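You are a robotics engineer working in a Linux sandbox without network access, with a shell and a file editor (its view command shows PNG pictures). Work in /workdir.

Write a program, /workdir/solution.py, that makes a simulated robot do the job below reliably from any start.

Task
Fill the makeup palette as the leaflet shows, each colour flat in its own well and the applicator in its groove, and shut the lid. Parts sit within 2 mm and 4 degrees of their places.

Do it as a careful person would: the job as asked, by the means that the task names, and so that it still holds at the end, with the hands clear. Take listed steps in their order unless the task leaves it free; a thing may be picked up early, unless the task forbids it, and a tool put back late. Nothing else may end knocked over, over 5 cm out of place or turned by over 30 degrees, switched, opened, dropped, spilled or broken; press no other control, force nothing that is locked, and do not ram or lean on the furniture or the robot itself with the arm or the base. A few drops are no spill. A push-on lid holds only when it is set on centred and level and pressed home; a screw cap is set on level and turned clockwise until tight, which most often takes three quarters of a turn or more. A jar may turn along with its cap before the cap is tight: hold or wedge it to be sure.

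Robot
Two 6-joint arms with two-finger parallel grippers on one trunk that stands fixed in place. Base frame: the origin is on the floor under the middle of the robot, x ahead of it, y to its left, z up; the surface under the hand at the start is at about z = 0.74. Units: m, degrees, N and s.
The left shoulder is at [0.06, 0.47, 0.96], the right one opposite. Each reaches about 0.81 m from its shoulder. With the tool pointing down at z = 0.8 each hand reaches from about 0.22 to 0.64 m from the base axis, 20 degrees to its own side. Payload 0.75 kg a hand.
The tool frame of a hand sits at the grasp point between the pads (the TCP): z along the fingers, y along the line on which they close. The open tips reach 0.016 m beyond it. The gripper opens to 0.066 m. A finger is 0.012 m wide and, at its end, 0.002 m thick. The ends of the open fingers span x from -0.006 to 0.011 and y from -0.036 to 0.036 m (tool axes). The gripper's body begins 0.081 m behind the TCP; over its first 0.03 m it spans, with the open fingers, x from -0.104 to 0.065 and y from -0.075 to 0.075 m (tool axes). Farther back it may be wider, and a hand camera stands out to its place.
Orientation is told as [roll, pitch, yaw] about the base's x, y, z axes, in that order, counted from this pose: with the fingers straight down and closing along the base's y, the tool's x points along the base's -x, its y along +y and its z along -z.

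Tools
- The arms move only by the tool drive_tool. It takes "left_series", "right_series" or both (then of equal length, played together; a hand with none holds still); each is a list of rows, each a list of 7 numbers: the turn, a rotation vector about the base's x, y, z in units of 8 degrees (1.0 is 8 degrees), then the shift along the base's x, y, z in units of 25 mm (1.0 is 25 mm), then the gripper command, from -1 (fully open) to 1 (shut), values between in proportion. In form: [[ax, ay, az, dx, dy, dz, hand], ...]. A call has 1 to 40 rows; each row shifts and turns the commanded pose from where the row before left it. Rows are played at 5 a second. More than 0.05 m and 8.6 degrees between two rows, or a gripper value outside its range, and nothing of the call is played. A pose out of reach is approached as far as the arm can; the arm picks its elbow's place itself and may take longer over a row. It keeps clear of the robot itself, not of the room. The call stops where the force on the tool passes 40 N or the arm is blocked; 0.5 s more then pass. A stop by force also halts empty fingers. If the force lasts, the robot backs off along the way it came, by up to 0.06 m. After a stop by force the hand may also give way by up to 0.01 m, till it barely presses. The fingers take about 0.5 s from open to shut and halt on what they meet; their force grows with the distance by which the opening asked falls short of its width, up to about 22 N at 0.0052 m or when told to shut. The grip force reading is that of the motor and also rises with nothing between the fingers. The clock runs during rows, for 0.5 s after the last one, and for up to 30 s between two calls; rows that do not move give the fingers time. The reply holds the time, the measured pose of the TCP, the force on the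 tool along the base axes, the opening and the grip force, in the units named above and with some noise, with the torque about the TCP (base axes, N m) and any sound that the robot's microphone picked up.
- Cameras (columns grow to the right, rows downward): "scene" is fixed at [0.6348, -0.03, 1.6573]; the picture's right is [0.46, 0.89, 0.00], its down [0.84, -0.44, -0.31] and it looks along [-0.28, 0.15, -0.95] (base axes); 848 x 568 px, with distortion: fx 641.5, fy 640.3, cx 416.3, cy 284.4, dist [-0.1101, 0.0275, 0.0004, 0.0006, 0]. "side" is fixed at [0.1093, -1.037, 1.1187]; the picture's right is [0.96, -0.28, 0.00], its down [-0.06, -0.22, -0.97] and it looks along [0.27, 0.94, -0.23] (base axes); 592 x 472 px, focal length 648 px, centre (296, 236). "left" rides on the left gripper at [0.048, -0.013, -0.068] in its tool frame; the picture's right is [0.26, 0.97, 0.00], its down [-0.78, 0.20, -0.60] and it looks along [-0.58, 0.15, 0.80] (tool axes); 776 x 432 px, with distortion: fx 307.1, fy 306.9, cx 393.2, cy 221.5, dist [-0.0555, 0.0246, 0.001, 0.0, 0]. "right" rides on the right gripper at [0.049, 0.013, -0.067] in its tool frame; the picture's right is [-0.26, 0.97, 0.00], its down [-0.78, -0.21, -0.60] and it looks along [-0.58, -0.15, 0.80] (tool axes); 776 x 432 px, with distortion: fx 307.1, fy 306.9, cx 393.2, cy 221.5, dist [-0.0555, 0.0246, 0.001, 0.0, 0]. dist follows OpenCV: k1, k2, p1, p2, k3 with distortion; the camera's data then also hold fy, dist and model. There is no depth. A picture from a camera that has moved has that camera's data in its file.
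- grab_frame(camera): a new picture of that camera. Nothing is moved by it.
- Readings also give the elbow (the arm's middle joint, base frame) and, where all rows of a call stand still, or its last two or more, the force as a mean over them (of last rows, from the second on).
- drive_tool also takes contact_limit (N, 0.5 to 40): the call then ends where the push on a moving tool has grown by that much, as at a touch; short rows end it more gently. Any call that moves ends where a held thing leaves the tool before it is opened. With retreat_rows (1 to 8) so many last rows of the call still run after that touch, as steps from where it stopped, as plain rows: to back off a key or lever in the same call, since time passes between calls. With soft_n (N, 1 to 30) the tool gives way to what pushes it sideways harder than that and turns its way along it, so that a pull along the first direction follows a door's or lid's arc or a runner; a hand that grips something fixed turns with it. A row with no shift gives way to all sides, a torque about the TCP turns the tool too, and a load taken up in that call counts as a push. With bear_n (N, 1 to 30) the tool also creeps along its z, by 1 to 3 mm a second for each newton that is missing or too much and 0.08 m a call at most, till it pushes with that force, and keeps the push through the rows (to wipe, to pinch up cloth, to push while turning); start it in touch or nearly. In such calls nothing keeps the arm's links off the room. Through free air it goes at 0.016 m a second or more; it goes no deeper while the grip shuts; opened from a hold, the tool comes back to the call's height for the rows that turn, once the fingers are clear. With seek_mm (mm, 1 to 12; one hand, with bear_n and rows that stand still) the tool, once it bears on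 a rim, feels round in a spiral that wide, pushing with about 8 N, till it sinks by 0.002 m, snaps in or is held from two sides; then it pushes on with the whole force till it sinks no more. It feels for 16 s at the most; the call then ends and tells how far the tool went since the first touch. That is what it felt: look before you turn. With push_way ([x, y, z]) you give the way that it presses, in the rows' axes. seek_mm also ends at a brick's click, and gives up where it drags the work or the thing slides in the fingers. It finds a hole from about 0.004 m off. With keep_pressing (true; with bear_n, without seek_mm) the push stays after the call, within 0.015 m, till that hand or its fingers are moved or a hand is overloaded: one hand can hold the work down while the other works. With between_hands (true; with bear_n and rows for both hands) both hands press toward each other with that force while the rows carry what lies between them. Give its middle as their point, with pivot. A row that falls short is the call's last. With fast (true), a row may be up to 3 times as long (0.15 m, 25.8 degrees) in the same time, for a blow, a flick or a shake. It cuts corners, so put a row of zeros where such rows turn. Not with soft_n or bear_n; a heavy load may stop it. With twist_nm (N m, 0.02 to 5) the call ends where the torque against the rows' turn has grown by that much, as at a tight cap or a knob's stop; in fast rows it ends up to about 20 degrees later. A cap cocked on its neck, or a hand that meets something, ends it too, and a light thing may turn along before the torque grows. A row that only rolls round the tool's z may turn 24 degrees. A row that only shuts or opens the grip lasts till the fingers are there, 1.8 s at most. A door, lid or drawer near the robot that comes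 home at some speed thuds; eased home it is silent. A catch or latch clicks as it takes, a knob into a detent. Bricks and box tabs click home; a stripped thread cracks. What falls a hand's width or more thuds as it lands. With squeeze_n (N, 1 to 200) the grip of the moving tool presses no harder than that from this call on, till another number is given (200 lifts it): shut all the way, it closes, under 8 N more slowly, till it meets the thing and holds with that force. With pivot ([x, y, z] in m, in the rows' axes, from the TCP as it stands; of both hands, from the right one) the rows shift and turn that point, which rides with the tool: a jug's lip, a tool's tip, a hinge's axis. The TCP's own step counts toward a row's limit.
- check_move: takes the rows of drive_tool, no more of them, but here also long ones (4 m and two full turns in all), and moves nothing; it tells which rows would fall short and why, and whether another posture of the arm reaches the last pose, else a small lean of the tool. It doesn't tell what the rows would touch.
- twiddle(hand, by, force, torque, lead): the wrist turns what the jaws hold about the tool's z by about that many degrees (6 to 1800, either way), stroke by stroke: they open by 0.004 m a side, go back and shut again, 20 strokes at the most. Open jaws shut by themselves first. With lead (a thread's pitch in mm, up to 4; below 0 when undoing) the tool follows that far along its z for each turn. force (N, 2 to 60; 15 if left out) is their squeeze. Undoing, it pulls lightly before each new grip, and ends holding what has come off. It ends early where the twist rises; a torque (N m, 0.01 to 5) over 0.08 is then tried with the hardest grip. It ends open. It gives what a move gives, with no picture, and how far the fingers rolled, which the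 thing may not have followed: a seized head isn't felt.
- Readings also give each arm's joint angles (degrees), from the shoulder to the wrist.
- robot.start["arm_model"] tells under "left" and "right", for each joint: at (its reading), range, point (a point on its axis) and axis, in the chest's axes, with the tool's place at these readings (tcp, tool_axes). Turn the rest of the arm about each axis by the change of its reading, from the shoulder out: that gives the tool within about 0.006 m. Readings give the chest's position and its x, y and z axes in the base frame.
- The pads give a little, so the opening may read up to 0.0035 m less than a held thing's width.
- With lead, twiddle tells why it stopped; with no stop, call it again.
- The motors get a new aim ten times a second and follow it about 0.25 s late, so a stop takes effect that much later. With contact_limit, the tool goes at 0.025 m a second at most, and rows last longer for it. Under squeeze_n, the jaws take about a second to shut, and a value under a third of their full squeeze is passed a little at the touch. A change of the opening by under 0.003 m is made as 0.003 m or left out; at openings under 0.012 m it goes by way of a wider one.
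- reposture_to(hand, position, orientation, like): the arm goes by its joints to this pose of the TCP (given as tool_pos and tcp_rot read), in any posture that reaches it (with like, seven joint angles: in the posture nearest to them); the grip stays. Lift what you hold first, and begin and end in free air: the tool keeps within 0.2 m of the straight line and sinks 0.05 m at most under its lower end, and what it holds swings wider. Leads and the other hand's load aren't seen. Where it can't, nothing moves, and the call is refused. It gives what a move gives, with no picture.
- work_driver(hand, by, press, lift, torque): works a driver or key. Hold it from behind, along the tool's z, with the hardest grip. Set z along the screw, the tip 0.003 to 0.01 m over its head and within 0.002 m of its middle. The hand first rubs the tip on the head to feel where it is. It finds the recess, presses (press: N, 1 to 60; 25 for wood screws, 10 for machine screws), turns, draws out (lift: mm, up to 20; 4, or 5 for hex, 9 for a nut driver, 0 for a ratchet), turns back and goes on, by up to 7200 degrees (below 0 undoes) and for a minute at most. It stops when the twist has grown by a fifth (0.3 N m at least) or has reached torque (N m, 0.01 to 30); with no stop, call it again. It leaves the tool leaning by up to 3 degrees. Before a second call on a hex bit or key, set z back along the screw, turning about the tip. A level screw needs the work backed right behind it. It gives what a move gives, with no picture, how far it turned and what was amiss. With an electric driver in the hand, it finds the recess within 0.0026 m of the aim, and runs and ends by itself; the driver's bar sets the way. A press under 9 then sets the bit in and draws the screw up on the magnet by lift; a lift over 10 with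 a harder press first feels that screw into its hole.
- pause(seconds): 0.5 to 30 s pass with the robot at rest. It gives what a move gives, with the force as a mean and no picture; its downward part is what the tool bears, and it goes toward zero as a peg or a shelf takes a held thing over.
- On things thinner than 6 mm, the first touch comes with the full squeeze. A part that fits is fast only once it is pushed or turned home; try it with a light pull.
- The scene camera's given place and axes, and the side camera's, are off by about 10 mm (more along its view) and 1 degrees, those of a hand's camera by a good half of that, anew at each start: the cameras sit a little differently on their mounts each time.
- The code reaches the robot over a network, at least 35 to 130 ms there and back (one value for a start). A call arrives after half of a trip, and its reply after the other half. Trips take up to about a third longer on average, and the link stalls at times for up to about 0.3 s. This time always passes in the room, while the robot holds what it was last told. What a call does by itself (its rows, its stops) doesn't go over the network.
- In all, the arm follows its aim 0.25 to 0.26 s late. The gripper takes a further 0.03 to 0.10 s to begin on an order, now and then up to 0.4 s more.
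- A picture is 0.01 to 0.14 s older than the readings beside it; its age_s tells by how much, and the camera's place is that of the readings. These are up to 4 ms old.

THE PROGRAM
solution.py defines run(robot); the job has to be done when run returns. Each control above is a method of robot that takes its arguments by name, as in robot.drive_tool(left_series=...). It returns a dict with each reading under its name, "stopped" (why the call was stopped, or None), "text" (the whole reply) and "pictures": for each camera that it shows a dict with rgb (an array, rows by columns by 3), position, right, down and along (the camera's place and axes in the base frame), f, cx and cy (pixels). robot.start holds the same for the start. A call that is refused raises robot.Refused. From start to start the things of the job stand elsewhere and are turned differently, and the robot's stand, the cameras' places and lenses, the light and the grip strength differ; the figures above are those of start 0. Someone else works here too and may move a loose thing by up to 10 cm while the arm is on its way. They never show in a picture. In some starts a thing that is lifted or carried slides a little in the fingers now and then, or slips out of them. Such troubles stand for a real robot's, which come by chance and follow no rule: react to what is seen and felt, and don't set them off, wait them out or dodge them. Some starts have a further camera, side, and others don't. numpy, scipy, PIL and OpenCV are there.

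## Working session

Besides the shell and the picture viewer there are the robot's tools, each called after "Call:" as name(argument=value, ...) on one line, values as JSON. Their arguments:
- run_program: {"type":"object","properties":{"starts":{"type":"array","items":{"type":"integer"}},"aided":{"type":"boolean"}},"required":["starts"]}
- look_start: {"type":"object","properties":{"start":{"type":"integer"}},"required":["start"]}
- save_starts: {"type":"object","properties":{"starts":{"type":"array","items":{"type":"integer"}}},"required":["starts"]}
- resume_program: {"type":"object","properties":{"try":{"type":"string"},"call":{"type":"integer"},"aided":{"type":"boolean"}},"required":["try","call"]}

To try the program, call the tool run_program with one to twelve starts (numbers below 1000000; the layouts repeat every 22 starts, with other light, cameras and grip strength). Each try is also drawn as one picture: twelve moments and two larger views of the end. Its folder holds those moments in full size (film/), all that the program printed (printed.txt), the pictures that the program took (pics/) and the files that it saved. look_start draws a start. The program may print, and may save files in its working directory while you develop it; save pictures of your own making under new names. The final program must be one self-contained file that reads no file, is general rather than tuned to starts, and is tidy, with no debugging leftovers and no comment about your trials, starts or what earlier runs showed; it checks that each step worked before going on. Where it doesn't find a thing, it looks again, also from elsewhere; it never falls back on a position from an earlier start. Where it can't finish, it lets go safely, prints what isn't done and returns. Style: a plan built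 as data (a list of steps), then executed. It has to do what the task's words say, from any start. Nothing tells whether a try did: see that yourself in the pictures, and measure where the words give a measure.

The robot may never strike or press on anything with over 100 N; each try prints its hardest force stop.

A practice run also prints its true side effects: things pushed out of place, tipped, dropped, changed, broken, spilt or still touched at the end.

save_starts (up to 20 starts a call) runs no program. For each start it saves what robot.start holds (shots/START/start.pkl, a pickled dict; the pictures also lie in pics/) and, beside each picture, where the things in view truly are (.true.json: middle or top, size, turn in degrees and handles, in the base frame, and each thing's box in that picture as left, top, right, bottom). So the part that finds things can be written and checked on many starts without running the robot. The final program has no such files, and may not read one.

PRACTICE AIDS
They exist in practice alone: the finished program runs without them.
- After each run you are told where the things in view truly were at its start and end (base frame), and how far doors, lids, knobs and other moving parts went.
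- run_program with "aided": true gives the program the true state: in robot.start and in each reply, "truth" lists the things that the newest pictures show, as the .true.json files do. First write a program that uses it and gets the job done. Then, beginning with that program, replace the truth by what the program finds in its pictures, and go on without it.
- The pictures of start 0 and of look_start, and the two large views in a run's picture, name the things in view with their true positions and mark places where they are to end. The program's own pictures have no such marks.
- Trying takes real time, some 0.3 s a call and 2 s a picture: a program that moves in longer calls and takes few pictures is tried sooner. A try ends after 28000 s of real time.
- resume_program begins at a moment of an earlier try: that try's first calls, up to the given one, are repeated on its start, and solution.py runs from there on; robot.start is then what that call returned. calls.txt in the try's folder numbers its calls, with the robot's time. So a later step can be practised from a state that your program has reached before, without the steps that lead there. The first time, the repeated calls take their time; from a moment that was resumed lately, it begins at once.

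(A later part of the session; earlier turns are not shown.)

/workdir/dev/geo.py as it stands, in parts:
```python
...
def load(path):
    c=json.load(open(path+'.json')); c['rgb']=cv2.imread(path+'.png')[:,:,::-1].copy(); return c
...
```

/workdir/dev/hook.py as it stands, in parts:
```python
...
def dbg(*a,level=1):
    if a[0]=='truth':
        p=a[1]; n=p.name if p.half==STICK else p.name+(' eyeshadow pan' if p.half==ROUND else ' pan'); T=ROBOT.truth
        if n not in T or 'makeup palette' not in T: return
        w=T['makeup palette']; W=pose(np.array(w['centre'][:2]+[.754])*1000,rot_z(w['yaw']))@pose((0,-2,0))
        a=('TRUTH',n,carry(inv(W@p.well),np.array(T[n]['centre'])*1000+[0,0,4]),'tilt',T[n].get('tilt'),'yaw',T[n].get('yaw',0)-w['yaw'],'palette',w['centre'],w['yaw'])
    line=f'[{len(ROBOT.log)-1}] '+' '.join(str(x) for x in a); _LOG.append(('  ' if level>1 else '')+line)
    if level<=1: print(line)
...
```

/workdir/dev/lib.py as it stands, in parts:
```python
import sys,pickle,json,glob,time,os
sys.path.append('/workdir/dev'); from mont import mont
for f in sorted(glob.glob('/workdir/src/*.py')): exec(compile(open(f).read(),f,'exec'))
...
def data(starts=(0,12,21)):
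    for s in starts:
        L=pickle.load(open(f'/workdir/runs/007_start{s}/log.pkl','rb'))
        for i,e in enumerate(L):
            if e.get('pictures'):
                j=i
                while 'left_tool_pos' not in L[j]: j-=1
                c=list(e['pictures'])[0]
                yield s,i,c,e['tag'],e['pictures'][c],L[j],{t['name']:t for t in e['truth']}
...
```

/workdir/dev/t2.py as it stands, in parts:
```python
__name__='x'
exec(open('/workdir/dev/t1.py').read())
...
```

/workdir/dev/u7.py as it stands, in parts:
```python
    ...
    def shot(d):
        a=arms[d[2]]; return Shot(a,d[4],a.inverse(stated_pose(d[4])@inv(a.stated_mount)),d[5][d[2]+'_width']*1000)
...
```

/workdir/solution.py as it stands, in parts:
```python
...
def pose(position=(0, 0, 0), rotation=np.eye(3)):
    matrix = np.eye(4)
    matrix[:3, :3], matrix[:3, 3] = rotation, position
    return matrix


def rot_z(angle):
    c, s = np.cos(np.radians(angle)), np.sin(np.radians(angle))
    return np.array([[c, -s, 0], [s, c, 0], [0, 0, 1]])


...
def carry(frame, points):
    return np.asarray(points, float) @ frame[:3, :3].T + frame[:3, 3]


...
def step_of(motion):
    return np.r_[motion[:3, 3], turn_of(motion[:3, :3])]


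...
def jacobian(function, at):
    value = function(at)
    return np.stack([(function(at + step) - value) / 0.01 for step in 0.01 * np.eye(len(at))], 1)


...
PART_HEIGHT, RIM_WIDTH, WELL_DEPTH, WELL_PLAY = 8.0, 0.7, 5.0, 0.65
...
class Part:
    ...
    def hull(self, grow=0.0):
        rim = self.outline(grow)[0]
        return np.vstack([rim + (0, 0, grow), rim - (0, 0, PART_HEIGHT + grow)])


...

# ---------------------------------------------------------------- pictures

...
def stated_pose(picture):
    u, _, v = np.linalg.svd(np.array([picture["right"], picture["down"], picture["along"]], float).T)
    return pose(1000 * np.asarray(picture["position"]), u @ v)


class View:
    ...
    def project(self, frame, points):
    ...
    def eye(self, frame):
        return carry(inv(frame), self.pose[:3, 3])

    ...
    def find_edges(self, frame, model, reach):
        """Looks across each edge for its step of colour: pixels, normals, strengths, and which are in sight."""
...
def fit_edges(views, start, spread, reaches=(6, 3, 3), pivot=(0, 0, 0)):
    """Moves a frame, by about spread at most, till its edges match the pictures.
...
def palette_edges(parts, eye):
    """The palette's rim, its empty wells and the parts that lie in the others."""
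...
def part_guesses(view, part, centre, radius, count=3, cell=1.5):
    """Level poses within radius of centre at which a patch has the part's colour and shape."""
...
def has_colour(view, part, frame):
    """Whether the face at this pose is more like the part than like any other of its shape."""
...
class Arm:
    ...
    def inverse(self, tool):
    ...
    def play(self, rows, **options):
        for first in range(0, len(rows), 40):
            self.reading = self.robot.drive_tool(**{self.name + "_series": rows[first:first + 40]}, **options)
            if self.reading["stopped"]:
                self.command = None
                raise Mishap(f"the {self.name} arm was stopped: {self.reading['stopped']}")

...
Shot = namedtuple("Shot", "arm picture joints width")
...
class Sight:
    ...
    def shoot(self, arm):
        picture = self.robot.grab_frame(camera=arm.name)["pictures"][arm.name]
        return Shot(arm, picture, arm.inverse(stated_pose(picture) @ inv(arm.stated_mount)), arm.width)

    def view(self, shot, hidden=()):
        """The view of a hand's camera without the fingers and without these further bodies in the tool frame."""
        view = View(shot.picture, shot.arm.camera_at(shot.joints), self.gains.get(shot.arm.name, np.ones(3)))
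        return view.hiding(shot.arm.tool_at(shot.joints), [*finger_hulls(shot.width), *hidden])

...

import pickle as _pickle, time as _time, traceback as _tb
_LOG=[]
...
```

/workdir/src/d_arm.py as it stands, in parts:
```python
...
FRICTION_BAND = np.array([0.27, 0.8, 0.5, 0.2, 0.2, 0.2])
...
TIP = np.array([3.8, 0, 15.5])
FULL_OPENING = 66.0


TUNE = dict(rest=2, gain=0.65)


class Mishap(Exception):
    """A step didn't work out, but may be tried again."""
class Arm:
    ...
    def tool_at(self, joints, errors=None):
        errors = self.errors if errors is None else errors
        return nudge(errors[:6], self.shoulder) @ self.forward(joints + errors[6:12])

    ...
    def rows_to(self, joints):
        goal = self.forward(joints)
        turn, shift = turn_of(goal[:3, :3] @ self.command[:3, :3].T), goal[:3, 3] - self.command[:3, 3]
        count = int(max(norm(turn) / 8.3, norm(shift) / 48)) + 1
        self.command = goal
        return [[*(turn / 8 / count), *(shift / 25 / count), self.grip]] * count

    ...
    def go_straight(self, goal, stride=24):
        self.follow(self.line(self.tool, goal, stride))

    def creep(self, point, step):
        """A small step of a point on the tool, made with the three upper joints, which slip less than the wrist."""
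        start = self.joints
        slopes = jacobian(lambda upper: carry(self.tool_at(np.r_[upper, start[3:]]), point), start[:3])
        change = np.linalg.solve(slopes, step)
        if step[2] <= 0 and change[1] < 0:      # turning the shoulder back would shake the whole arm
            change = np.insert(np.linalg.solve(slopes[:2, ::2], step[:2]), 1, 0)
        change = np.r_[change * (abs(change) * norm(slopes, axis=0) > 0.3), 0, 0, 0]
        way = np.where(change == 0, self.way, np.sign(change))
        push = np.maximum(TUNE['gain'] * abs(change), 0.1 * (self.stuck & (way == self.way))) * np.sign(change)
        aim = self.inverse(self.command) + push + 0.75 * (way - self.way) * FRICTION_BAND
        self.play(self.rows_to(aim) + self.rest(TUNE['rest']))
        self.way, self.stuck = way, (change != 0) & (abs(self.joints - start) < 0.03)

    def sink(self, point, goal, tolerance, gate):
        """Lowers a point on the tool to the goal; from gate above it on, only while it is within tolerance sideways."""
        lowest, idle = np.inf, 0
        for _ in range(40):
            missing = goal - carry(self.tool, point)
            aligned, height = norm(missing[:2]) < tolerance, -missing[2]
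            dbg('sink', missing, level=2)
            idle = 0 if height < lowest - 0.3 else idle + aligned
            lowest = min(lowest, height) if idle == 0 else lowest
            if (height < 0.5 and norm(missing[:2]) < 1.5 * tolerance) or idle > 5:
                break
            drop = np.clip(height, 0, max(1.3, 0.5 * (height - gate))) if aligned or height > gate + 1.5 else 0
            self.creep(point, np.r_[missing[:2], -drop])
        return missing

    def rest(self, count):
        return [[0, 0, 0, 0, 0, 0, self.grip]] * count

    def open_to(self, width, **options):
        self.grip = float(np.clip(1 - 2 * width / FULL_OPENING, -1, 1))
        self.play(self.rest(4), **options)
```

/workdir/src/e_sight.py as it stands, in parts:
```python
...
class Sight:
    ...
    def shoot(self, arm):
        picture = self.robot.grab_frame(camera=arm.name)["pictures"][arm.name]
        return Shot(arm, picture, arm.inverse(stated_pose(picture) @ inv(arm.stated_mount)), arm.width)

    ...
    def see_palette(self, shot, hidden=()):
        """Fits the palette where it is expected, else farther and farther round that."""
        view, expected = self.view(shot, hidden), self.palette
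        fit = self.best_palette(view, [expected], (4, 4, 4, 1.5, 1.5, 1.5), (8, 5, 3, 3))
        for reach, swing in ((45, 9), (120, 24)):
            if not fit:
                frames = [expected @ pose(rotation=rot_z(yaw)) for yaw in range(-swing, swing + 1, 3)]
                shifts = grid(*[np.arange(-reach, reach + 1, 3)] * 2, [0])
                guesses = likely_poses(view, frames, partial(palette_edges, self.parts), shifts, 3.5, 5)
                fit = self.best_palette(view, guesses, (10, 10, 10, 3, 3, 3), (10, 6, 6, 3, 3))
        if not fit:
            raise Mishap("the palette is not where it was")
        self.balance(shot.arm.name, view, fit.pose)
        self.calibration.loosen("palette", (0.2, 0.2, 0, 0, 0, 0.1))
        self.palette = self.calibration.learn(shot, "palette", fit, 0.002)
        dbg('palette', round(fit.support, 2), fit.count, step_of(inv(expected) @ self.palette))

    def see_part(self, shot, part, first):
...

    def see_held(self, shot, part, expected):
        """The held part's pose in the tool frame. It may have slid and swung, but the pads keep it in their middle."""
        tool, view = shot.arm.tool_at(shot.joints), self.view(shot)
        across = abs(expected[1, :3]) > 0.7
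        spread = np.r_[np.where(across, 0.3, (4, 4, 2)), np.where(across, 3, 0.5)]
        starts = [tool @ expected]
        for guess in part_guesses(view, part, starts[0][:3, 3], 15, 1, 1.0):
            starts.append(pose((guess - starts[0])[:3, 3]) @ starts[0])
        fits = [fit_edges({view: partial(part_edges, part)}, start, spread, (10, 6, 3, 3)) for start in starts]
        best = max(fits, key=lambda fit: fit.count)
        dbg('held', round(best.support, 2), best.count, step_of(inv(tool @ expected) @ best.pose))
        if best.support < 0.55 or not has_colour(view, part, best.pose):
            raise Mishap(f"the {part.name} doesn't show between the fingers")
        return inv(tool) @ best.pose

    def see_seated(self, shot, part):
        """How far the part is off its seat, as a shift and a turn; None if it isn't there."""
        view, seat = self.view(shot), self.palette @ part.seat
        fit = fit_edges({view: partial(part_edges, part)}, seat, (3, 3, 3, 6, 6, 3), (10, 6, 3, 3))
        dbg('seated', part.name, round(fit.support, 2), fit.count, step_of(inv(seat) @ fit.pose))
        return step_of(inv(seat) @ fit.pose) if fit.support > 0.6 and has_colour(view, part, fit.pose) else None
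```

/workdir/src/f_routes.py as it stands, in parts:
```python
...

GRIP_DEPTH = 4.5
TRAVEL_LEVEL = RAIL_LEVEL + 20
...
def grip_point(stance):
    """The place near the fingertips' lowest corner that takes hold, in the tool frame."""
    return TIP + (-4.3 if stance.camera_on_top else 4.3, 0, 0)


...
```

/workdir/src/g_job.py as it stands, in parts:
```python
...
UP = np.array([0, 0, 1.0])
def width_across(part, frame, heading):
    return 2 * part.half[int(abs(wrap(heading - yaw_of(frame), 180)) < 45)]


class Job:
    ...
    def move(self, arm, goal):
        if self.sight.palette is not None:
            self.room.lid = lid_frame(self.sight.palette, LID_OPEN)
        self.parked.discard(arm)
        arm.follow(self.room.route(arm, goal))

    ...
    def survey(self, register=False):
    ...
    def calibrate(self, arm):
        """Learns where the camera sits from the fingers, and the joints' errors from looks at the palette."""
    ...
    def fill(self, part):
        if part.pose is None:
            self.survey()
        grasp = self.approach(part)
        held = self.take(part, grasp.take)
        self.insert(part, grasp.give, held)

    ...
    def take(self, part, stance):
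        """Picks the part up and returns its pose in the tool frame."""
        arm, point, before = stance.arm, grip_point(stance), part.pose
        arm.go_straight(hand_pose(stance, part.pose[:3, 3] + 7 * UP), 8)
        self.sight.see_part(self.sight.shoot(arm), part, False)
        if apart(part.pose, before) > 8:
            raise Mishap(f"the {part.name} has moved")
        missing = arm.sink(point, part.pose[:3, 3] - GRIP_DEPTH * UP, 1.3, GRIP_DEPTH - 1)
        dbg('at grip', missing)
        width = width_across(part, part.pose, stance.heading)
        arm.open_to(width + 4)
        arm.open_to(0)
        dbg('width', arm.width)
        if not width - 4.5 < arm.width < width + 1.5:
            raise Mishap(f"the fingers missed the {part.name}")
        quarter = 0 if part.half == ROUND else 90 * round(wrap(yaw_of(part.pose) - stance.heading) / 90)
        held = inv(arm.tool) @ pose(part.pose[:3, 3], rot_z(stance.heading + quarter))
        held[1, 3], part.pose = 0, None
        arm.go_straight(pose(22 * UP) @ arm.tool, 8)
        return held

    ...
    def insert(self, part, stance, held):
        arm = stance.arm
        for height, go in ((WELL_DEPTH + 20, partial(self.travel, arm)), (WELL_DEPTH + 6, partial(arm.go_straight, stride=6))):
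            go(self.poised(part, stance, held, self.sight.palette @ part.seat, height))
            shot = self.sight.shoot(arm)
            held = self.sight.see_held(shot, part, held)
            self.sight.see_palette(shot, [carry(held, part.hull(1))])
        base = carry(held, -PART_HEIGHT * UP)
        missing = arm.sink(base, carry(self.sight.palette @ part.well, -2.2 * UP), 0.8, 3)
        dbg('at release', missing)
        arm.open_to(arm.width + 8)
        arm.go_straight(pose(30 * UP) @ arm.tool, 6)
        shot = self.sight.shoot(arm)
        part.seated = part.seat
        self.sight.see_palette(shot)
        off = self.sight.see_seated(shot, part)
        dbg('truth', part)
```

```bash
cd /workdir; cat > dev/replay.py <<'E'
"""replay(run, upto): re-runs a try's own solution.py against its logged replies; returns its globals (JOB) when call `upto` has been answered."""
import pickle,glob,os,re,numpy as np
from PIL import Image
class Stop(BaseException): pass
class Fake:
    class Refused(Exception): pass
    def __init__(s,run,upto):
        s.L=pickle.load(open(run+'/log.pkl','rb')); s.i=0; s.upto=upto; s.run=run
        s.files=[f for f in sorted(glob.glob(run+'/pics/*.png'),key=lambda f:int(os.path.basename(f).split('_')[0])) if not os.path.basename(f).startswith('000_')]
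        s.grabs=[i for i,e in enumerate(s.L) if e[0]=='grab_frame']
        s.start=s.L[0][2]
        for c,p in s.start['pictures'].items(): p['rgb']=np.array(Image.open(f'{run}/pics/000_{c}.png').convert('RGB'))
    def picture(s,i):
        p=dict(list(s.L[i][2]['pictures'].values())[0]); p['rgb']=np.array(Image.open(s.files[s.grabs.index(i)]).convert('RGB')); return p
    def __getattr__(s,n):
        def g(**k):
            if s.i>=s.upto or s.i+1>=len(s.L): raise Stop
            s.i+=1; m,_,d=s.L[s.i]; assert m==n,(s.i,m,n)
            d=dict(d); d.setdefault('text','')
            if n=='grab_frame': d['pictures']={k['camera']:s.picture(s.i)}
            return d
        return g
def replay(run,upto=10**9,verbose=0):
    src=open(run+'/solution.py').read(); src=src[:src.index('import pickle as _pickle')]
    G={'__name__':'sol'}; exec(compile(src,'sol','exec'),G)
    G['dbg']=lambda *a,level=1: print(f'[{R.i}]',*a) if level<=verbose else None
    init=G['Job'].__init__
    def keep(self,r): init(self,r); G['JOB']=self
    G['Job'].__init__=keep
    R=Fake(run,upto); G['R']=R
    try: G['run'](R)
    except Stop: pass
    except Exception as e: print('raised',repr(e))
    return G
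E
cat > /tmp/x.py <<'E'
import sys; sys.path.append('/workdir/dev'); from replay import *
import cv2
np.set_printoptions(suppress=True,precision=2,linewidth=180)
G=replay('/workdir/runs/011_start0'); globals().update(G)
arm=JOB.arms[0]; S=JOB.sight
pic=R.picture(79); shot=Shot(arm,pic,arm.inverse(stated_pose(pic)@inv(arm.stated_mount)),arm.width)
v=S.view(shot)
fit=fit_edges({v:partial(palette_edges,S.parts)},S.palette,(4,4,4,1.5,1.5,1.5),(8,5,3,3))
print(fit.support,fit.count,step_of(inv(S.palette)@fit.pose))
m=palette_edges(S.parts,v.eye(fit.pose)); hits,n,st,ins=v.find_edges(fit.pose,m,3); px=v.project(fit.pose,m.points); miss=((px-hits)*n).sum(1)
im=cv2.resize((np.clip(v.rgb[:,:,::-1],0,255)*(.6+.4*v.free[...,None])).astype(np.uint8),None,fx=2,fy=2,interpolation=cv2.INTER_CUBIC)
for p,s,i,e in zip(px,st,ins,miss):
    if i: cv2.circle(im,tuple(np.round((p*2+.5)*16).astype(int)),28,(0,255,0) if s>0 and abs(e)<1.2 else (0,0,255) if s>0 else (255,0,0),-1,cv2.LINE_AA,4)
cv2.imwrite('/tmp/a.png',im)
E
python3 /tmp/x.py
```

```text
raised Mishap('the palette is not where it was')
0.7435897435897436 145 [0.99 0.38 0.61 0.24 0.07 0.45]
```

View /tmp/a.png

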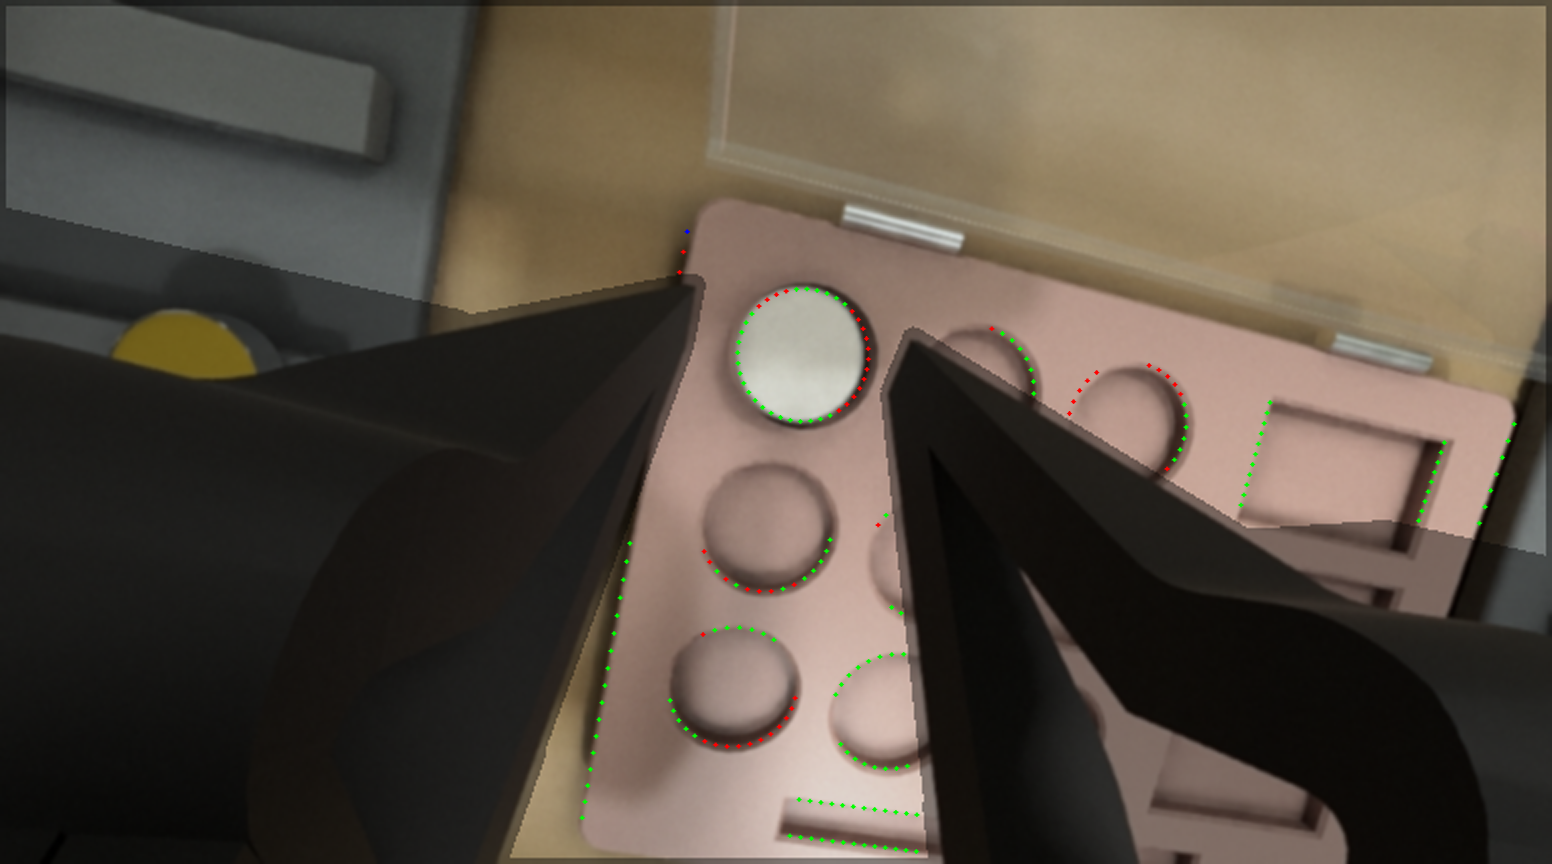

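```bash
cd /workdir; cat > /tmp/x.py <<'E'
import sys; sys.path.append('/workdir/dev'); import replay as rp; from replay import *
np.set_printoptions(suppress=True,precision=2,linewidth=200,floatmode='fixed',sign=' ')
run='/workdir/runs/011_start0'
src=open(run+'/solution.py').read(); src=src[:src.index('import pickle as _pickle')]
G={'__name__':'sol'}; exec(compile(src,'sol','exec'),G); G['dbg']=lambda *a,level=1:None
R=Fake(run,10**9); play=G['Arm'].play
def p(self,rows,**k):
    j0=self.joints; play(self,rows,**k)
    if R.i>32: print(R.i,len(rows),'lead-sag',self.inverse(self.command)-self.joints-self.sag,'moved',self.joints-j0,'sag',self.sag[:3], self.reading['time_s'])
G['Arm'].play=p
try: G['run'](R)
except BaseException as e: print(repr(e))
E
python3 /tmp/x.py
```

```text
33 38 lead-sag [ 0.07 -0.12 -0.71 -0.12  0.54 -0.37] moved [ 51.21  72.30 -37.78 -46.56 -35.42 -77.05] sag [ 0.20 -0.17 -0.32] 93.6
34 4 lead-sag [ 0.18  0.40 -0.51 -0.50  0.06  0.07] moved [ 0.01  0.03 -0.08  0.34  0.04 -0.34] sag [ 0.08 -0.72 -0.44] 95.1
36 7 lead-sag [-0.17  0.18  0.56 -0.74 -0.12  0.43] moved [-0.27  2.36  0.30 -1.97 -1.52  3.22] sag [ 0.08 -0.72 -0.44] 97.2
38 3 lead-sag [-0.20  0.72 -0.47 -0.36 -0.00  0.35] moved [-0.03  0.12 -0.12 -0.06 -0.16 -0.06] sag [ 0.14 -1.10 -0.41] 98.4
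39 3 lead-sag [-0.23  0.78 -0.60 -0.23 -0.06  0.25] moved [ 0.03  0.04 -0.05 -0.12  0.05  0.11] sag [ 0.14 -1.10 -0.41] 99.5
40 3 lead-sag [-0.22  0.74 -0.44 -0.27  0.01  0.27] moved [-0.02  0.24 -0.38  0.04 -0.06 -0.03] sag [ 0.14 -1.10 -0.41] 100.7
41 3 lead-sag [-0.20  0.74  0.37 -0.08  0.03  0.11] moved [-0.01  0.09 -0.03 -0.19 -0.02  0.16] sag [ 0.14 -1.10 -0.41] 101.8
42 3 lead-sag [ 0.16  0.72  0.31 -0.11 -0.01 -0.05] moved [ 0.07  0.09  0.16  0.03  0.04  0.16] sag [ 0.14 -1.10 -0.41] 103.0
43 3 lead-sag [ 0.13  0.72 -0.57 -0.15  0.07  0.13] moved [ 0.03  0.17 -0.01  0.04 -0.09 -0.18] sag [ 0.14 -1.10 -0.41] 104.1
44 3 lead-sag [-0.27  0.74 -0.54 -0.09 -0.06  0.17] moved [-0.06  0.15 -0.20 -0.07  0.13 -0.04] sag [ 0.14 -1.10 -0.41] 105.4
45 3 lead-sag [-0.27  0.63 -0.26 -0.14 -0.38  0.10] moved [ 0.01  0.22 -0.36  0.05  0.33  0.06] sag [ 0.14 -1.10 -0.41] 106.5
46 3 lead-sag [ 0.17  0.60  0.39 -0.17 -0.32  0.18] moved [ 0.02  0.07  0.13  0.03 -0.06 -0.07] sag [ 0.14 -1.10 -0.41] 107.7
47 4 lead-sag [ 0.16  0.62 -0.09  0.35  0.33 -0.19] moved [ 0.01 -0.02  0.48 -0.51 -0.65  0.37] sag [ 0.14 -1.10 -0.41] 109.2
48 4 lead-sag [ 0.04  0.60 -0.10  0.14 -0.20 -0.16] moved [ 0.12  0.02  0.01  0.20  0.53 -0.04] sag [ 0.14 -1.10 -0.41] 110.8
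49 9 lead-sag [ 0.05 -0.82  0.34 -0.11 -0.11 -0.49] moved [ 0.21 -2.86  0.32  2.26  2.15 -2.50] sag [ 0.14 -1.10 -0.41] 113.2
50 26 lead-sag [-0.27  0.61 -0.61  0.44  0.14 -0.47] moved [  8.13   6.19 -11.46   2.02  -3.03 -13.98] sag [ 0.01 -1.11 -0.50] 118.9
52 8 lead-sag [-0.38  0.83 -0.63  0.71 -0.01 -0.50] moved [-0.78  1.50 -1.48  3.91 -0.17 -3.45] sag [ 0.01 -1.22 -0.56] 121.2
54 3 lead-sag [-0.39  0.71 -0.25  0.10 -0.52 -0.14] moved [-0.02  0.42 -0.48  0.30  0.40 -0.18] sag [-0.05 -1.21 -0.64] 122.4
55 3 lead-sag [-0.31  0.74 -0.34  0.06 -0.36 -0.11] moved [-0.19  0.19 -0.03  0.04 -0.16 -0.03] sag [-0.05 -1.21 -0.64] 123.6
56 3 lead-sag [ 0.12  0.75 -0.36 -0.04 -0.45  0.09] moved [ 0.03  0.14 -0.09  0.10  0.08 -0.20] sag [-0.05 -1.21 -0.64] 124.7
57 3 lead-sag [ 0.14  0.68 -0.34  0.03 -0.43  0.07] moved [ 0.01  0.23 -0.14 -0.07 -0.01  0.02] sag [-0.05 -1.21 -0.64] 125.9
58 3 lead-sag [ 0.24  0.77 -0.41  0.05 -0.42  0.05] moved [ 0.01  0.05 -0.03 -0.01 -0.01  0.02] sag [-0.05 -1.21 -0.64] 127.0
59 3 lead-sag [ 0.31  0.78 -0.29  0.00 -0.60  0.09] moved [ 0.03  0.12 -0.20  0.04  0.18 -0.04] sag [-0.05 -1.21 -0.64] 128.2
60 3 lead-sag [ 0.35  0.86 -0.30 -0.00 -0.59  0.12] moved [-0.02  0.03 -0.04  0.01 -0.00 -0.02] sag [-0.05 -1.21 -0.64] 129.3
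61 3 lead-sag [ 0.42  0.89 -0.24  0.15 -0.71 -0.02] moved [ 0.03  0.07 -0.08 -0.15  0.12  0.14] sag [-0.05 -1.21 -0.64] 130.5
62 3 lead-sag [ 0.52  0.86  0.58  0.14 -0.58  0.20] moved [-0.05  0.04 -0.03  0.01 -0.13 -0.22] sag [-0.05 -1.21 -0.64] 131.6
63 3 lead-sag [ 0.61  0.86  0.62  0.17 -0.47  0.26] moved [-0.03 -0.00  0.06 -0.03 -0.11 -0.06] sag [-0.05 -1.21 -0.64] 132.8
64 3 lead-sag [ 0.69  0.84  0.68  0.23 -0.54  0.52] moved [ 0.02  0.02  0.02 -0.05  0.07 -0.27] sag [-0.05 -1.21 -0.64] 133.9
65 3 lead-sag [ 0.82  0.86  0.79  0.06 -0.55  0.68] moved [-0.03 -0.02 -0.01  0.17  0.01 -0.16] sag [-0.05 -1.21 -0.64] 135.1
66 3 lead-sag [ 0.86  0.83  0.90  0.23 -0.61  0.42] moved [ 0.06  0.02 -0.01 -0.17  0.06  0.27] sag [-0.05 -1.21 -0.64] 136.2
67 3 lead-sag [ 0.94  0.86  0.95  0.24 -0.53  0.49] moved [-0.01 -0.02  0.05 -0.01 -0.08 -0.07] sag [-0.05 -1.21 -0.64] 137.4
68 3 lead-sag [ 1.04  0.85  0.96  0.27 -0.50  0.63] moved [-0.01  0.01  0.03 -0.03 -0.04 -0.14] sag [-0.05 -1.21 -0.64] 138.5
69 3 lead-sag [ 1.10  0.86  0.99  0.46 -0.47  0.43] moved [ 0.04 -0.01  0.07 -0.19 -0.03  0.20] sag [-0.05 -1.21 -0.64] 139.7
70 3 lead-sag [ 1.16  0.87  1.00  0.47 -0.46  0.58] moved [ 0.01 -0.01  0.02 -0.01 -0.01 -0.15] sag [-0.05 -1.21 -0.64] 140.8
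71 3 lead-sag [ 1.24  0.86  1.01  0.47 -0.47  0.57] moved [ 0.02  0.01 -0.01  0.00  0.01  0.01] sag [-0.05 -1.21 -0.64] 142.0
72 3 lead-sag [ 1.29  1.00  0.19  0.48 -0.55  0.60] moved [ 0.05 -0.02  0.02 -0.01  0.07 -0.03] sag [-0.05 -1.21 -0.64] 143.2
73 3 lead-sag [ 1.32  1.13  0.09  0.48 -0.55  0.60] moved [ 0.00  0.00  0.00  0.00  0.00  0.00] sag [-0.05 -1.21 -0.64] 144.3
74 3 lead-sag [ 1.42  1.26 -0.01  0.48 -0.55  0.60] moved [ 0.00  0.00  0.00  0.00  0.00  0.00] sag [-0.05 -1.21 -0.64] 145.4
75 3 lead-sag [ 1.50  1.33 -0.01  0.47 -0.69  0.61] moved [ 0.02  0.06 -0.10  0.01  0.14 -0.01] sag [-0.05 -1.21 -0.64] 146.6
76 3 lead-sag [ 1.61  1.46 -0.10  0.46 -0.63  0.54] moved [-0.01 -0.00  0.00  0.01 -0.06  0.07] sag [-0.05 -1.21 -0.64] 147.8
77 4 lead-sag [ 1.60  1.37  0.06  0.48 -1.18  0.55] moved [ 0.01  0.09 -0.15 -0.02  0.55 -0.00] sag [-0.05 -1.21 -0.64] 149.1
78 14 lead-sag [ 0.19 -0.90  0.43 -0.29 -0.15  0.36] moved [ 0.08 -3.42  0.17  2.60  2.99 -3.58] sag [-0.05 -1.21 -0.64] 152.5
Mishap('the palette is not where it was')
```

```bash
cd /workdir; python3 - <<'E'
import re
p='src/d_arm.py'; s=open(p).read()
s=s.replace('''TUNE = dict(rest=2, gain=0.65)


''','')
s=s.replace("FULL_OPENING = 66.0\n\n\nclass","FULL_OPENING = 66.0\n\n\nclass")
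a=s.index("    def creep(self"); b=s.index("    def rest(self")
s=s[:a]+'''    def creep(self, point, step):
        """A small step of a point on the tool, made with the three upper joints, which slip less than the wrist."""
        start = self.joints
        slopes = jacobian(lambda upper: carry(self.tool_at(np.r_[upper, start[3:]]), point), start[:3])
        change = np.linalg.solve(slopes, step)
        if step[2] <= 0 and change[1] < 0:      # turning the shoulder back would shake the whole arm
            change = np.insert(np.linalg.solve(slopes[:2, ::2], step[:2]), 1, 0)
        change = np.r_[change * (abs(change) * norm(slopes, axis=0) > 0.3), 0, 0, 0]
        way = np.where(change == 0, self.way, np.sign(change))
        push = np.maximum(0.65 * abs(change), 0.1 * (self.stuck & (way == self.way))) * np.sign(change)
        aim = self.inverse(self.command) + push + 0.75 * (way - self.way) * FRICTION_BAND
        aim = start + self.sag + np.clip(aim - start - self.sag, -FRICTION_BAND - 0.9, FRICTION_BAND + 0.9)
        self.play(self.rows_to(aim) + self.rest(2))
        self.way, self.stuck = way, (change != 0) & (abs(self.joints - start) < 0.03)

    def relax(self):
        """Takes all lead off the command, so that friction holds the arm where it is."""
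        self.way = np.zeros(6)
        self.play(self.rows_to(self.joints + self.sag) + self.rest(1))

    def sink(self, point, goal, tolerance, gate, guided=0.0):
        """Lowers a point on the tool to the goal and returns how high above it the point came to rest.

        It passes the height gate only while within tolerance sideways. From the height guided on, walls steer it."""
        lowest, idle = np.inf, 0
        for _ in range(40):
            missing = goal - carry(self.tool, point)
            aligned, height = norm(missing[:2]) < tolerance, -missing[2]
            dbg('sink', missing, self.inverse(self.command) - self.joints - self.sag, level=2)
            idle = 0 if height < lowest - 0.3 else idle + (aligned or height < guided)
            lowest = min(lowest, height) if idle == 0 else lowest
            if height < guided:
                if height < 0.5 or idle > 2:
                    break
                self.creep(point, (0, 0, -min(height, 1.3)))
            elif (height < 0.5 and norm(missing[:2]) < 1.5 * tolerance) or idle > 5:
                break
            else:
                drop = np.clip(height, 0, max(1.3, 0.5 * (height - gate))) if aligned or height > gate + 1.5 else 0
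                self.creep(point, np.r_[missing[:2], -drop])
        self.relax()
        return carry(self.tool, point)[2] - goal[2]

'''+s[b:]
open(p,'w').write(s)

p='src/e_sight.py'; s=open(p).read()
s=s.replace('''        dbg('palette', round(fit.support, 2), fit.count, step_of(inv(expected) @ self.palette))
''','''        dbg('palette', round(fit.support, 2), fit.count, step_of(inv(expected) @ self.palette), level=1 + (fit.support > 0.9))
''')
a=s.index("    def see_held(self")
s=s[:a]+'''    def see_held(self, shot, part, expected):
        """The held part's pose in the tool frame. It may have slid and swung, but the pads keep it in their middle."""
        tool, view = shot.arm.tool_at(shot.joints), self.view(shot)
        across = abs(expected[1, :3]) > 0.7
        starts = [tool @ expected]
        for guess in part_guesses(view, part, starts[0][:3, 3], 15, 1, 1.0):
            starts.append(pose((guess - starts[0])[:3, 3]) @ starts[0])
        fits = []
        for slide, swing in ((0.3, 0.5), (3, 6)):
            spread = np.r_[np.where(across, 0.5, (4, 4, slide)), np.where(across, swing, (0.3, 0.3, 1.5))]
            tries = [fit_edges({view: partial(part_edges, part)}, start, spread, (10, 6, 3, 3)) for start in starts]
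            fits.append(max(tries, key=lambda fit: fit.count))
        best = fits[1] if fits[1].support > fits[0].support + 0.12 else fits[0]
        dbg('held', [(round(f.support, 2), f.count, step_of(inv(tool @ expected) @ f.pose)) for f in fits], level=1 + (best is fits[0]))
        if best.support < 0.55 or not has_colour(view, part, best.pose):
            raise Mishap(f"the {part.name} doesn't show between the fingers")
        return inv(tool) @ best.pose

    def palette_view(self, shot, doubtful):
        """The shot as a view in the palette's frame; the part that is in doubt has no say in where the palette is."""
        seat = inv(shot.arm.tool_at(shot.joints)) @ self.palette @ doubtful.seat
        self.see_palette(shot, [carry(seat, doubtful.hull(3))])
        view = self.view(shot)
        view.pose = inv(self.palette) @ view.pose
        return view


def lie_of(part, views):
    """The part's pose at its well, from views in the palette's frame taken from several places; None if it isn't there."""
    starts = [part.seat, part.seat @ pose((0, 0, 3))] + part_guesses(views[0], part, part.seat[:3, 3] + (0, 0, 3), 12, 1, 1.0)
    models = {view: partial(part_edges, part) for view in views}
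    best = max((fit_edges(models, start, (3, 3, 3, 6, 6, 3), (10, 6, 3, 3)) for start in starts), key=lambda fit: fit.count)
    dbg('lie', part.name, round(best.support, 2), best.count, step_of(inv(part.seat) @ best.pose))
    return best.pose if best.support > 0.55 and any(has_colour(view, part, best.pose) for view in views) else None
'''
open(p,'w').write(s)

p='src/g_job.py'; s=open(p).read()
a=s.index("        missing = arm.sink(point, part.pose"); b=s.index("        quarter = 0")
s=s[:a]+'''        width = width_across(part, part.pose, stance.heading)
        arm.open_to(width + 9)
        high = arm.sink(point, part.pose[:3, 3] - GRIP_DEPTH * UP, 1.3, GRIP_DEPTH - 1)
        before = carry(arm.tool, point)
        arm.open_to(0)
        dbg('grip', round(high, 1), 'jiggle', carry(arm.tool, point) - before, 'width', arm.width)
        if not width - 4.5 < arm.width < width + 1.5:
            raise Mishap(f"the fingers missed the {part.name}")
'''+s[b:]
a=s.index("        base = carry(held, -PART_HEIGHT")
s=s[:a]+'''        base = carry(held, -PART_HEIGHT * UP)
        free = carry(arm.tool, grip_point(stance))[2] - carry(arm.tool, base)[2]
        depth = min(free, WELL_DEPTH) - 0.5
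        high = arm.sink(base, carry(self.sight.palette @ part.well, -depth * UP), 0.8, depth + 0.8, depth - 1.2)
        dbg('at release: free', round(free, 1), 'bottom', round(high - depth, 1))
        dbg('truth', part)
        before = carry(arm.tool, base)
        arm.open_to(arm.width + 7)
        dbg('jiggle', carry(arm.tool, base) - before)
        arm.go_straight(pose(30 * UP) @ arm.tool, 6)
        arm.open_to(50)
        views = [self.sight.palette_view(self.sight.shoot(arm), part)]
        self.move(arm, pose(-45 * rot_z(stance.heading)[0] * (1, -1, 0) + 10 * UP) @ arm.tool)
        views.append(self.sight.palette_view(self.sight.shoot(arm), part))
        part.seated = lie_of(part, views)
        dbg('truth', part)
'''
open(p,'w').write(s)
E
sed -i 's/^GRIP_DEPTH = 4.5/GRIP_DEPTH = 3.5/' src/f_routes.py
cat > dev/e9.py <<'E'


def run(robot):
    job=Job(robot); job.survey()
    for a in job.arms[::-1]: job.calibrate(a)
    job.survey(True)
    for p in job.parts:
        for k in range(2):
            try:
                job.fill(p); break
            except Mishap as e:
                dbg('MISHAP',e); dbg('truth',p)
                for a in job.arms:
                    if a not in job.parked: a.open_to(45)
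                if p.pose is None: break
E
cat src/[a-z]_*.py dev/e9.py dev/hook.py > solution.py; python3 -c "import ast;ast.parse(open('solution.py').read())"
```

```text
(no output)
```

Call:
run_program(starts=[0,2], aided=true)

```text
start 0: the program ran to its end; ended at 888 s after 605 calls; force stops 0; side effects: none; picture: runs/012_start0/film.png
truly, at the start (base frame, m): makeup palette middle [0.458, -0.007, 0.748], turned -91.0 degrees; white eyeshadow pan middle [0.465, 0.16, 0.76], turned -90.0 degrees; yellow eyeshadow pan middle [0.41, 0.16, 0.76], turned -90.0 degrees; orange eyeshadow pan middle [0.52, 0.215, 0.76], turned -90.0 degrees; red eyeshadow pan middle [0.41, 0.27, 0.76], turned -90.0 degrees; purple eyeshadow pan middle [0.52, 0.16, 0.76], turned -90.0 degrees; blue eyeshadow pan middle [0.465, 0.27, 0.76], turned -90.0 degrees; green eyeshadow pan middle [0.41, 0.215, 0.76], turned -90.0 degrees; brown eyeshadow pan middle [0.52, 0.27, 0.76], turned -90.0 degrees; black eyeshadow pan middle [0.465, 0.215, 0.76], turned -90.0 degrees; highlighter pan middle [0.465, -0.17, 0.76], turned -87.0 degrees; blusher pan middle [0.41, -0.17, 0.76], turned -87.0 degrees; bronzer pan middle [0.52, -0.17, 0.76], turned -87.0 degrees; applicator middle [0.465, -0.235, 0.76], turned 0.0 degrees; palette lid middle [0.563, -0.008, 0.82], turned to 112.8 degrees (shut 0.0, open 115.0); blusher board middle [0.465, -0.195, 0.748], turned -90.0 degrees
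truly, at the end (base frame, m): makeup palette middle [0.463, 0.019, 0.748], turned -104.0 degrees; white eyeshadow pan middle [0.519, 0.076, 0.753], turned -127.0 degrees; yellow eyeshadow pan middle [0.511, 0.04, 0.753], turned -125.0 degrees; orange eyeshadow pan middle [0.503, 0.005, 0.753], turned -146.0 degrees; red eyeshadow pan middle [0.484, 0.084, 0.753], turned -142.0 degrees; purple eyeshadow pan middle [0.476, 0.049, 0.753], turned -122.0 degrees; blue eyeshadow pan middle [0.468, 0.013, 0.753], turned -146.0 degrees; green eyeshadow pan middle [0.449, 0.093, 0.753], turned -124.0 degrees; brown eyeshadow pan middle [0.441, 0.057, 0.753], turned -142.0 degrees; black eyeshadow pan middle [0.433, 0.022, 0.753], turned -132.0 degrees; highlighter pan middle [0.49, -0.047, 0.753], turned -104.0 degrees; blusher pan middle [0.455, -0.039, 0.753], turned -104.0 degrees; bronzer pan middle [0.421, -0.031, 0.753], turned -104.0 degrees; applicator middle [0.413, 0.065, 0.756], turned 77.0 degrees; palette lid middle [0.568, -0.006, 0.819], turned to 115.0 degrees (shut 0.0, open 115.0); blusher board middle [0.446, -0.171, 0.748], turned -94.0 degrees
truly, parts that move: palette lid turns from 0 (shut) to 115 (open) degrees: 112.8 at the start, 112.8 to 115 on the way, 115 at the end
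0.03  0.37]
[467] TRUTH highlighter pan [0.26 1.02 3.  ] tilt 0 yaw 1.0 palette [0.457, -0.007, 0.748] -91.0
[467] grasp blusher right (True, 26, 362.8240500876656) (True, 26, -0.2825394742841638) 0.2
[470] part blusher 1.0 found [-0.2   1.41  2.25] residual [-0.17 -0.    2.2   0.03  0.77 -0.  ] z 764.1248459069351
[472] part blusher 1.0 found [ 0.32 -0.2   1.3 ] residual [ 0.14 -0.1   1.24 -0.01  0.97 -0.06] z 764.2318264977162
[486] grip 1.1 jiggle [0.89 0.3  0.61] width 42.9
[508] at release: free 4.8 bottom -0.9
[508] TRUTH blusher pan [-1.1  -0.01  6.  ] tilt 0 yaw 1.0 palette [0.458, -0.007, 0.748] -91.0
[509] jiggle [0.47 0.21 0.3 ]
[514] lie blusher 1.0 132 [-0.08 -0.08  0.98  0.53 -0.47 -0.91]
[514] TRUTH blusher pan [-0.1   0.01  3.  ] tilt 0 yaw -1.0 palette [0.458, -0.007, 0.748] -91.0
[514] grasp bronzer right (True, 26, 362.9043197055355) (True, 26, -0.41372148988637036) 0.1
[517] part bronzer 1.0 found [0.5  1.47 1.45] residual [-0.12  0.    1.22 -0.09 -0.08 -0.  ] z 764.0789683394713
[519] part bronzer 1.0 found [-0.25  0.05  1.01] residual [-0.14  0.03  0.91 -0.18  0.38 -0.03] z 764.1484340594421
[531] grip 1.1 jiggle [0.1  0.33 0.3 ] width 42.9
[548] at release: free 4.9 bottom -1.1
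[548] TRUTH bronzer pan [-0.47 -0.    6.  ] tilt 1 yaw 0.0 palette [0.458, -0.007, 0.748] -91.0
[549] jiggle [ 0.68 -0.14  0.6 ]
[554] lie bronzer 1.0 132 [-0.37  0.48  0.3  -0.66 -0.77 -0.39]
[554] TRUTH bronzer pan [-0.47 -0.    3.  ] tilt 0 yaw 0.0 palette [0.458, -0.007, 0.748] -91.0
[554] grasp applicator right (True, 34, 0.1789651552879564) (True, 34, 89.46492451015034) 4.2
[557] part applicator 0.8 found [-1.58  0.58 -0.85] residual [-0.06 -0.03 -0.82  1.25 -0.35 -0.02] z 763.9550588743368
[559] part applicator 0.8 found [-0.06 -0.17 -0.55] residual [-0.26 -0.15 -0.59  1.56 -0.67 -0.06] z 763.9064837759416
[572] grip 0.3 jiggle [0.7  0.22 0.75] width 6.5
[576] moved palette [-25.39   4.89  -0.41   0.69   0.06 -12.9 ]
[576] palette 0.88 88 [-25.48   4.57  -0.63   0.17   0.29 -12.83]
[578] moved palette [-36.37   0.04  -0.79   0.4    0.07  -0.21]
[599] at release: free 5.5 bottom -0.3
[599] TRUTH applicator [-32.54  -1.14   8.  ] tilt 1 yaw 180.0 palette [0.463, 0.019, 0.748] -104.0
[600] jiggle [-0.22  0.01  0.01]
[603] moved palette [36.05  0.27  0.42 -0.52  0.22  0.22]
[605] lie applicator 0.44 60 [-1.7  -1.33 -0.91 -4.89  1.54  0.22]
[605] TRUTH applicator [-32.54  -1.14   6.  ] tilt 4 yaw 181.0 palette [0.463, 0.019, 0.748] -104.0
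calls 606 cpu 21.2

start 2: the program ran to its end; ended at 616 s after 348 calls; force stops 0; side effects: none; picture: runs/012_start2/film.png
truly, at the start (base frame, m): makeup palette middle [0.456, 0.009, 0.748], turned -97.0 degrees; white eyeshadow pan middle [0.465, 0.16, 0.76], turned -90.0 degrees; yellow eyeshadow pan middle [0.41, 0.16, 0.76], turned -90.0 degrees; orange eyeshadow pan middle [0.52, 0.215, 0.76], turned -90.0 degrees; red eyeshadow pan middle [0.41, 0.27, 0.76], turned -90.0 degrees; purple eyeshadow pan middle [0.52, 0.16, 0.76], turned -90.0 degrees; blue eyeshadow pan middle [0.465, 0.27, 0.76], turned -90.0 degrees; green eyeshadow pan middle [0.41, 0.215, 0.76], turned -90.0 degrees; brown eyeshadow pan middle [0.52, 0.27, 0.76], turned -90.0 degrees; black eyeshadow pan middle [0.465, 0.215, 0.76], turned -90.0 degrees; highlighter pan middle [0.465, -0.17, 0.76], turned -87.0 degrees; blusher pan middle [0.41, -0.17, 0.76], turned -87.0 degrees; bronzer pan middle [0.52, -0.17, 0.76], turned -87.0 degrees; applicator middle [0.465, -0.235, 0.76], turned 0.0 degrees; blusher board middle [0.465, -0.195, 0.748], turned -90.0 degrees; palette lid middle [0.56, -0.003, 0.82], turned to 112.8 degrees (shut 0.0, open 115.0)
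truly, at the end (base frame, m): makeup palette middle [0.457, 0.021, 0.748], turned -104.0 degrees; white eyeshadow pan middle [0.514, 0.076, 0.753], turned -101.0 degrees; yellow eyeshadow pan middle [0.506, 0.04, 0.755], turned -111.0 degrees; orange eyeshadow pan middle [0.497, 0.007, 0.753], turned -134.0 degrees; red eyeshadow pan middle [0.479, 0.085, 0.753], turned -141.0 degrees; purple eyeshadow pan middle [0.47, 0.05, 0.753], turned -112.0 degrees; blue eyeshadow pan middle [0.462, 0.015, 0.753], turned -142.0 degrees; green eyeshadow pan middle [0.444, 0.094, 0.753], turned -121.0 degrees; brown eyeshadow pan middle [0.435, 0.059, 0.753], turned -142.0 degrees; black eyeshadow pan middle [0.427, 0.024, 0.753], turned -134.0 degrees; highlighter pan middle [0.449, -0.038, 0.753], turned -104.0 degrees; blusher pan middle [0.423, -0.025, 0.758], turned -97.0 degrees; bronzer pan middle [0.345, -0.046, 0.744], turned -96.0 degrees; applicator middle [0.359, 0.022, 0.748], turned 84.0 degrees; blusher board middle [0.408, -0.143, 0.748], turned -98.0 degrees; palette lid middle [0.561, -0.006, 0.819], turned to 115.0 degrees (shut 0.0, open 115.0)
truly, parts that move: palette lid turns from 0 (shut) to 115 (open) degrees: 112.8 at the start, 112.8 to 115 on the way, 115 at the end
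nd [-2.48 -1.23  0.93] residual [ 0.    0.08  0.7  -0.48  0.55 -0.05] z 764.0683785046663
[268] part highlighter 1.0 found [-0.35  0.02  0.25] residual [-0.14  0.01  0.24 -0.12  0.48 -0.05] z 764.0778267739876
[278] grip -0.0 jiggle [0.99 0.06 0.72] width 42.6
[281] moved palette [  1.04 -34.77   0.97   1.09  -0.92  -0.2 ]
[281] palette 0.83 105 [  0.43 -35.49   0.55   0.85  -0.45  -0.33]
[283] MISHAP the palette is not where it was
[283] TRUTH highlighter pan [  1.55 -34.69  15.  ] tilt 1 yaw 0.0 palette [0.456, 0.009, 0.748] -97.0
[284] grasp blusher right (True, 26, 363.16221866993084) (True, 26, -6.9524644417981705) 0.3
[287] part blusher 1.0 found [-1.62 -0.83  0.51] residual [ 0.   -0.01  0.54  0.16  0.41 -0.  ] z 764.0408772426498
[289] part blusher 1.0 found [-0.17 -0.54 -0.33] residual [-0.02 -0.23 -0.11  0.26  0.85 -0.03] z 764.0032609771077
[301] grip 0.3 jiggle [-0.51  0.15  0.08] width 42.6
[304] MISHAP the palette is not where it was
[304] TRUTH blusher pan [  1.34 -38.01  26.  ] tilt 0 yaw 0.0 palette [0.456, 0.009, 0.748] -97.0
[305] grasp bronzer right (True, 34, 362.5442277214375) (True, 34, -6.952464441798156) 0.8
[308] part bronzer 1.0 found [-1.58 -0.93 -0.46] residual [ 0.01 -0.03 -0.41 -0.03 -0.05  0.  ] z 763.9659518609362
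[310] part bronzer 1.0 found [-0.33 -0.33 -0.71] residual [-0.12 -0.16 -0.55 -0.21  0.23 -0.05] z 763.8908970614284
[322] grip 0.2 jiggle [0.1 0.1 0.2] width 42.6
[324] TEXT ["right hand out of reach, approached as far as the arm can: row 23 (row 23: the arm would meet the robot's body; short by 0.005 m and 0.0 degrees)", "right joints allow a turn about the tool's z of: [240.0, -100.0]"]
[324] MISHAP the right arm fell short
[324] TRUTH bronzer pan [ 10.   -72.48  30.  ] tilt 0 yaw 1.0 palette [0.456, 0.009, 0.748] -97.0
[325] grasp applicator right (True, 40, 0.08618730579276528) (True, 40, 83.04753555820183) 4.5
[329] part applicator 0.91 found [ 1.54 -1.99 -1.9 ] residual [ 0.09  0.03 -1.65  0.15 -0.37 -0.  ] z 763.879542267359
[331] part applicator 0.81 found [ 0.5  -0.14 -1.44] residual [ 0.19 -0.03 -1.15  0.2  -0.27  0.01] z 763.7605103512566
[343] grip -1.0 jiggle [-0.32 -0.28 -0.21] width 6.1000000000000005
[347] held [(0.38, 16, array([-2.21, -0.43,  0.06,  0.04, -0.04,  2.52])), (0.65, 22, array([ 1.72,  0.16, -2.22,  0.1 , -7.52,  1.14]))]
[347] MISHAP the palette is not where it was
[347] TRUTH applicator [ 26.86 -36.83  22.  ] tilt 14 yaw 188.0 palette [0.457, 0.021, 0.748] -104.0
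calls 349 cpu 48.7
```

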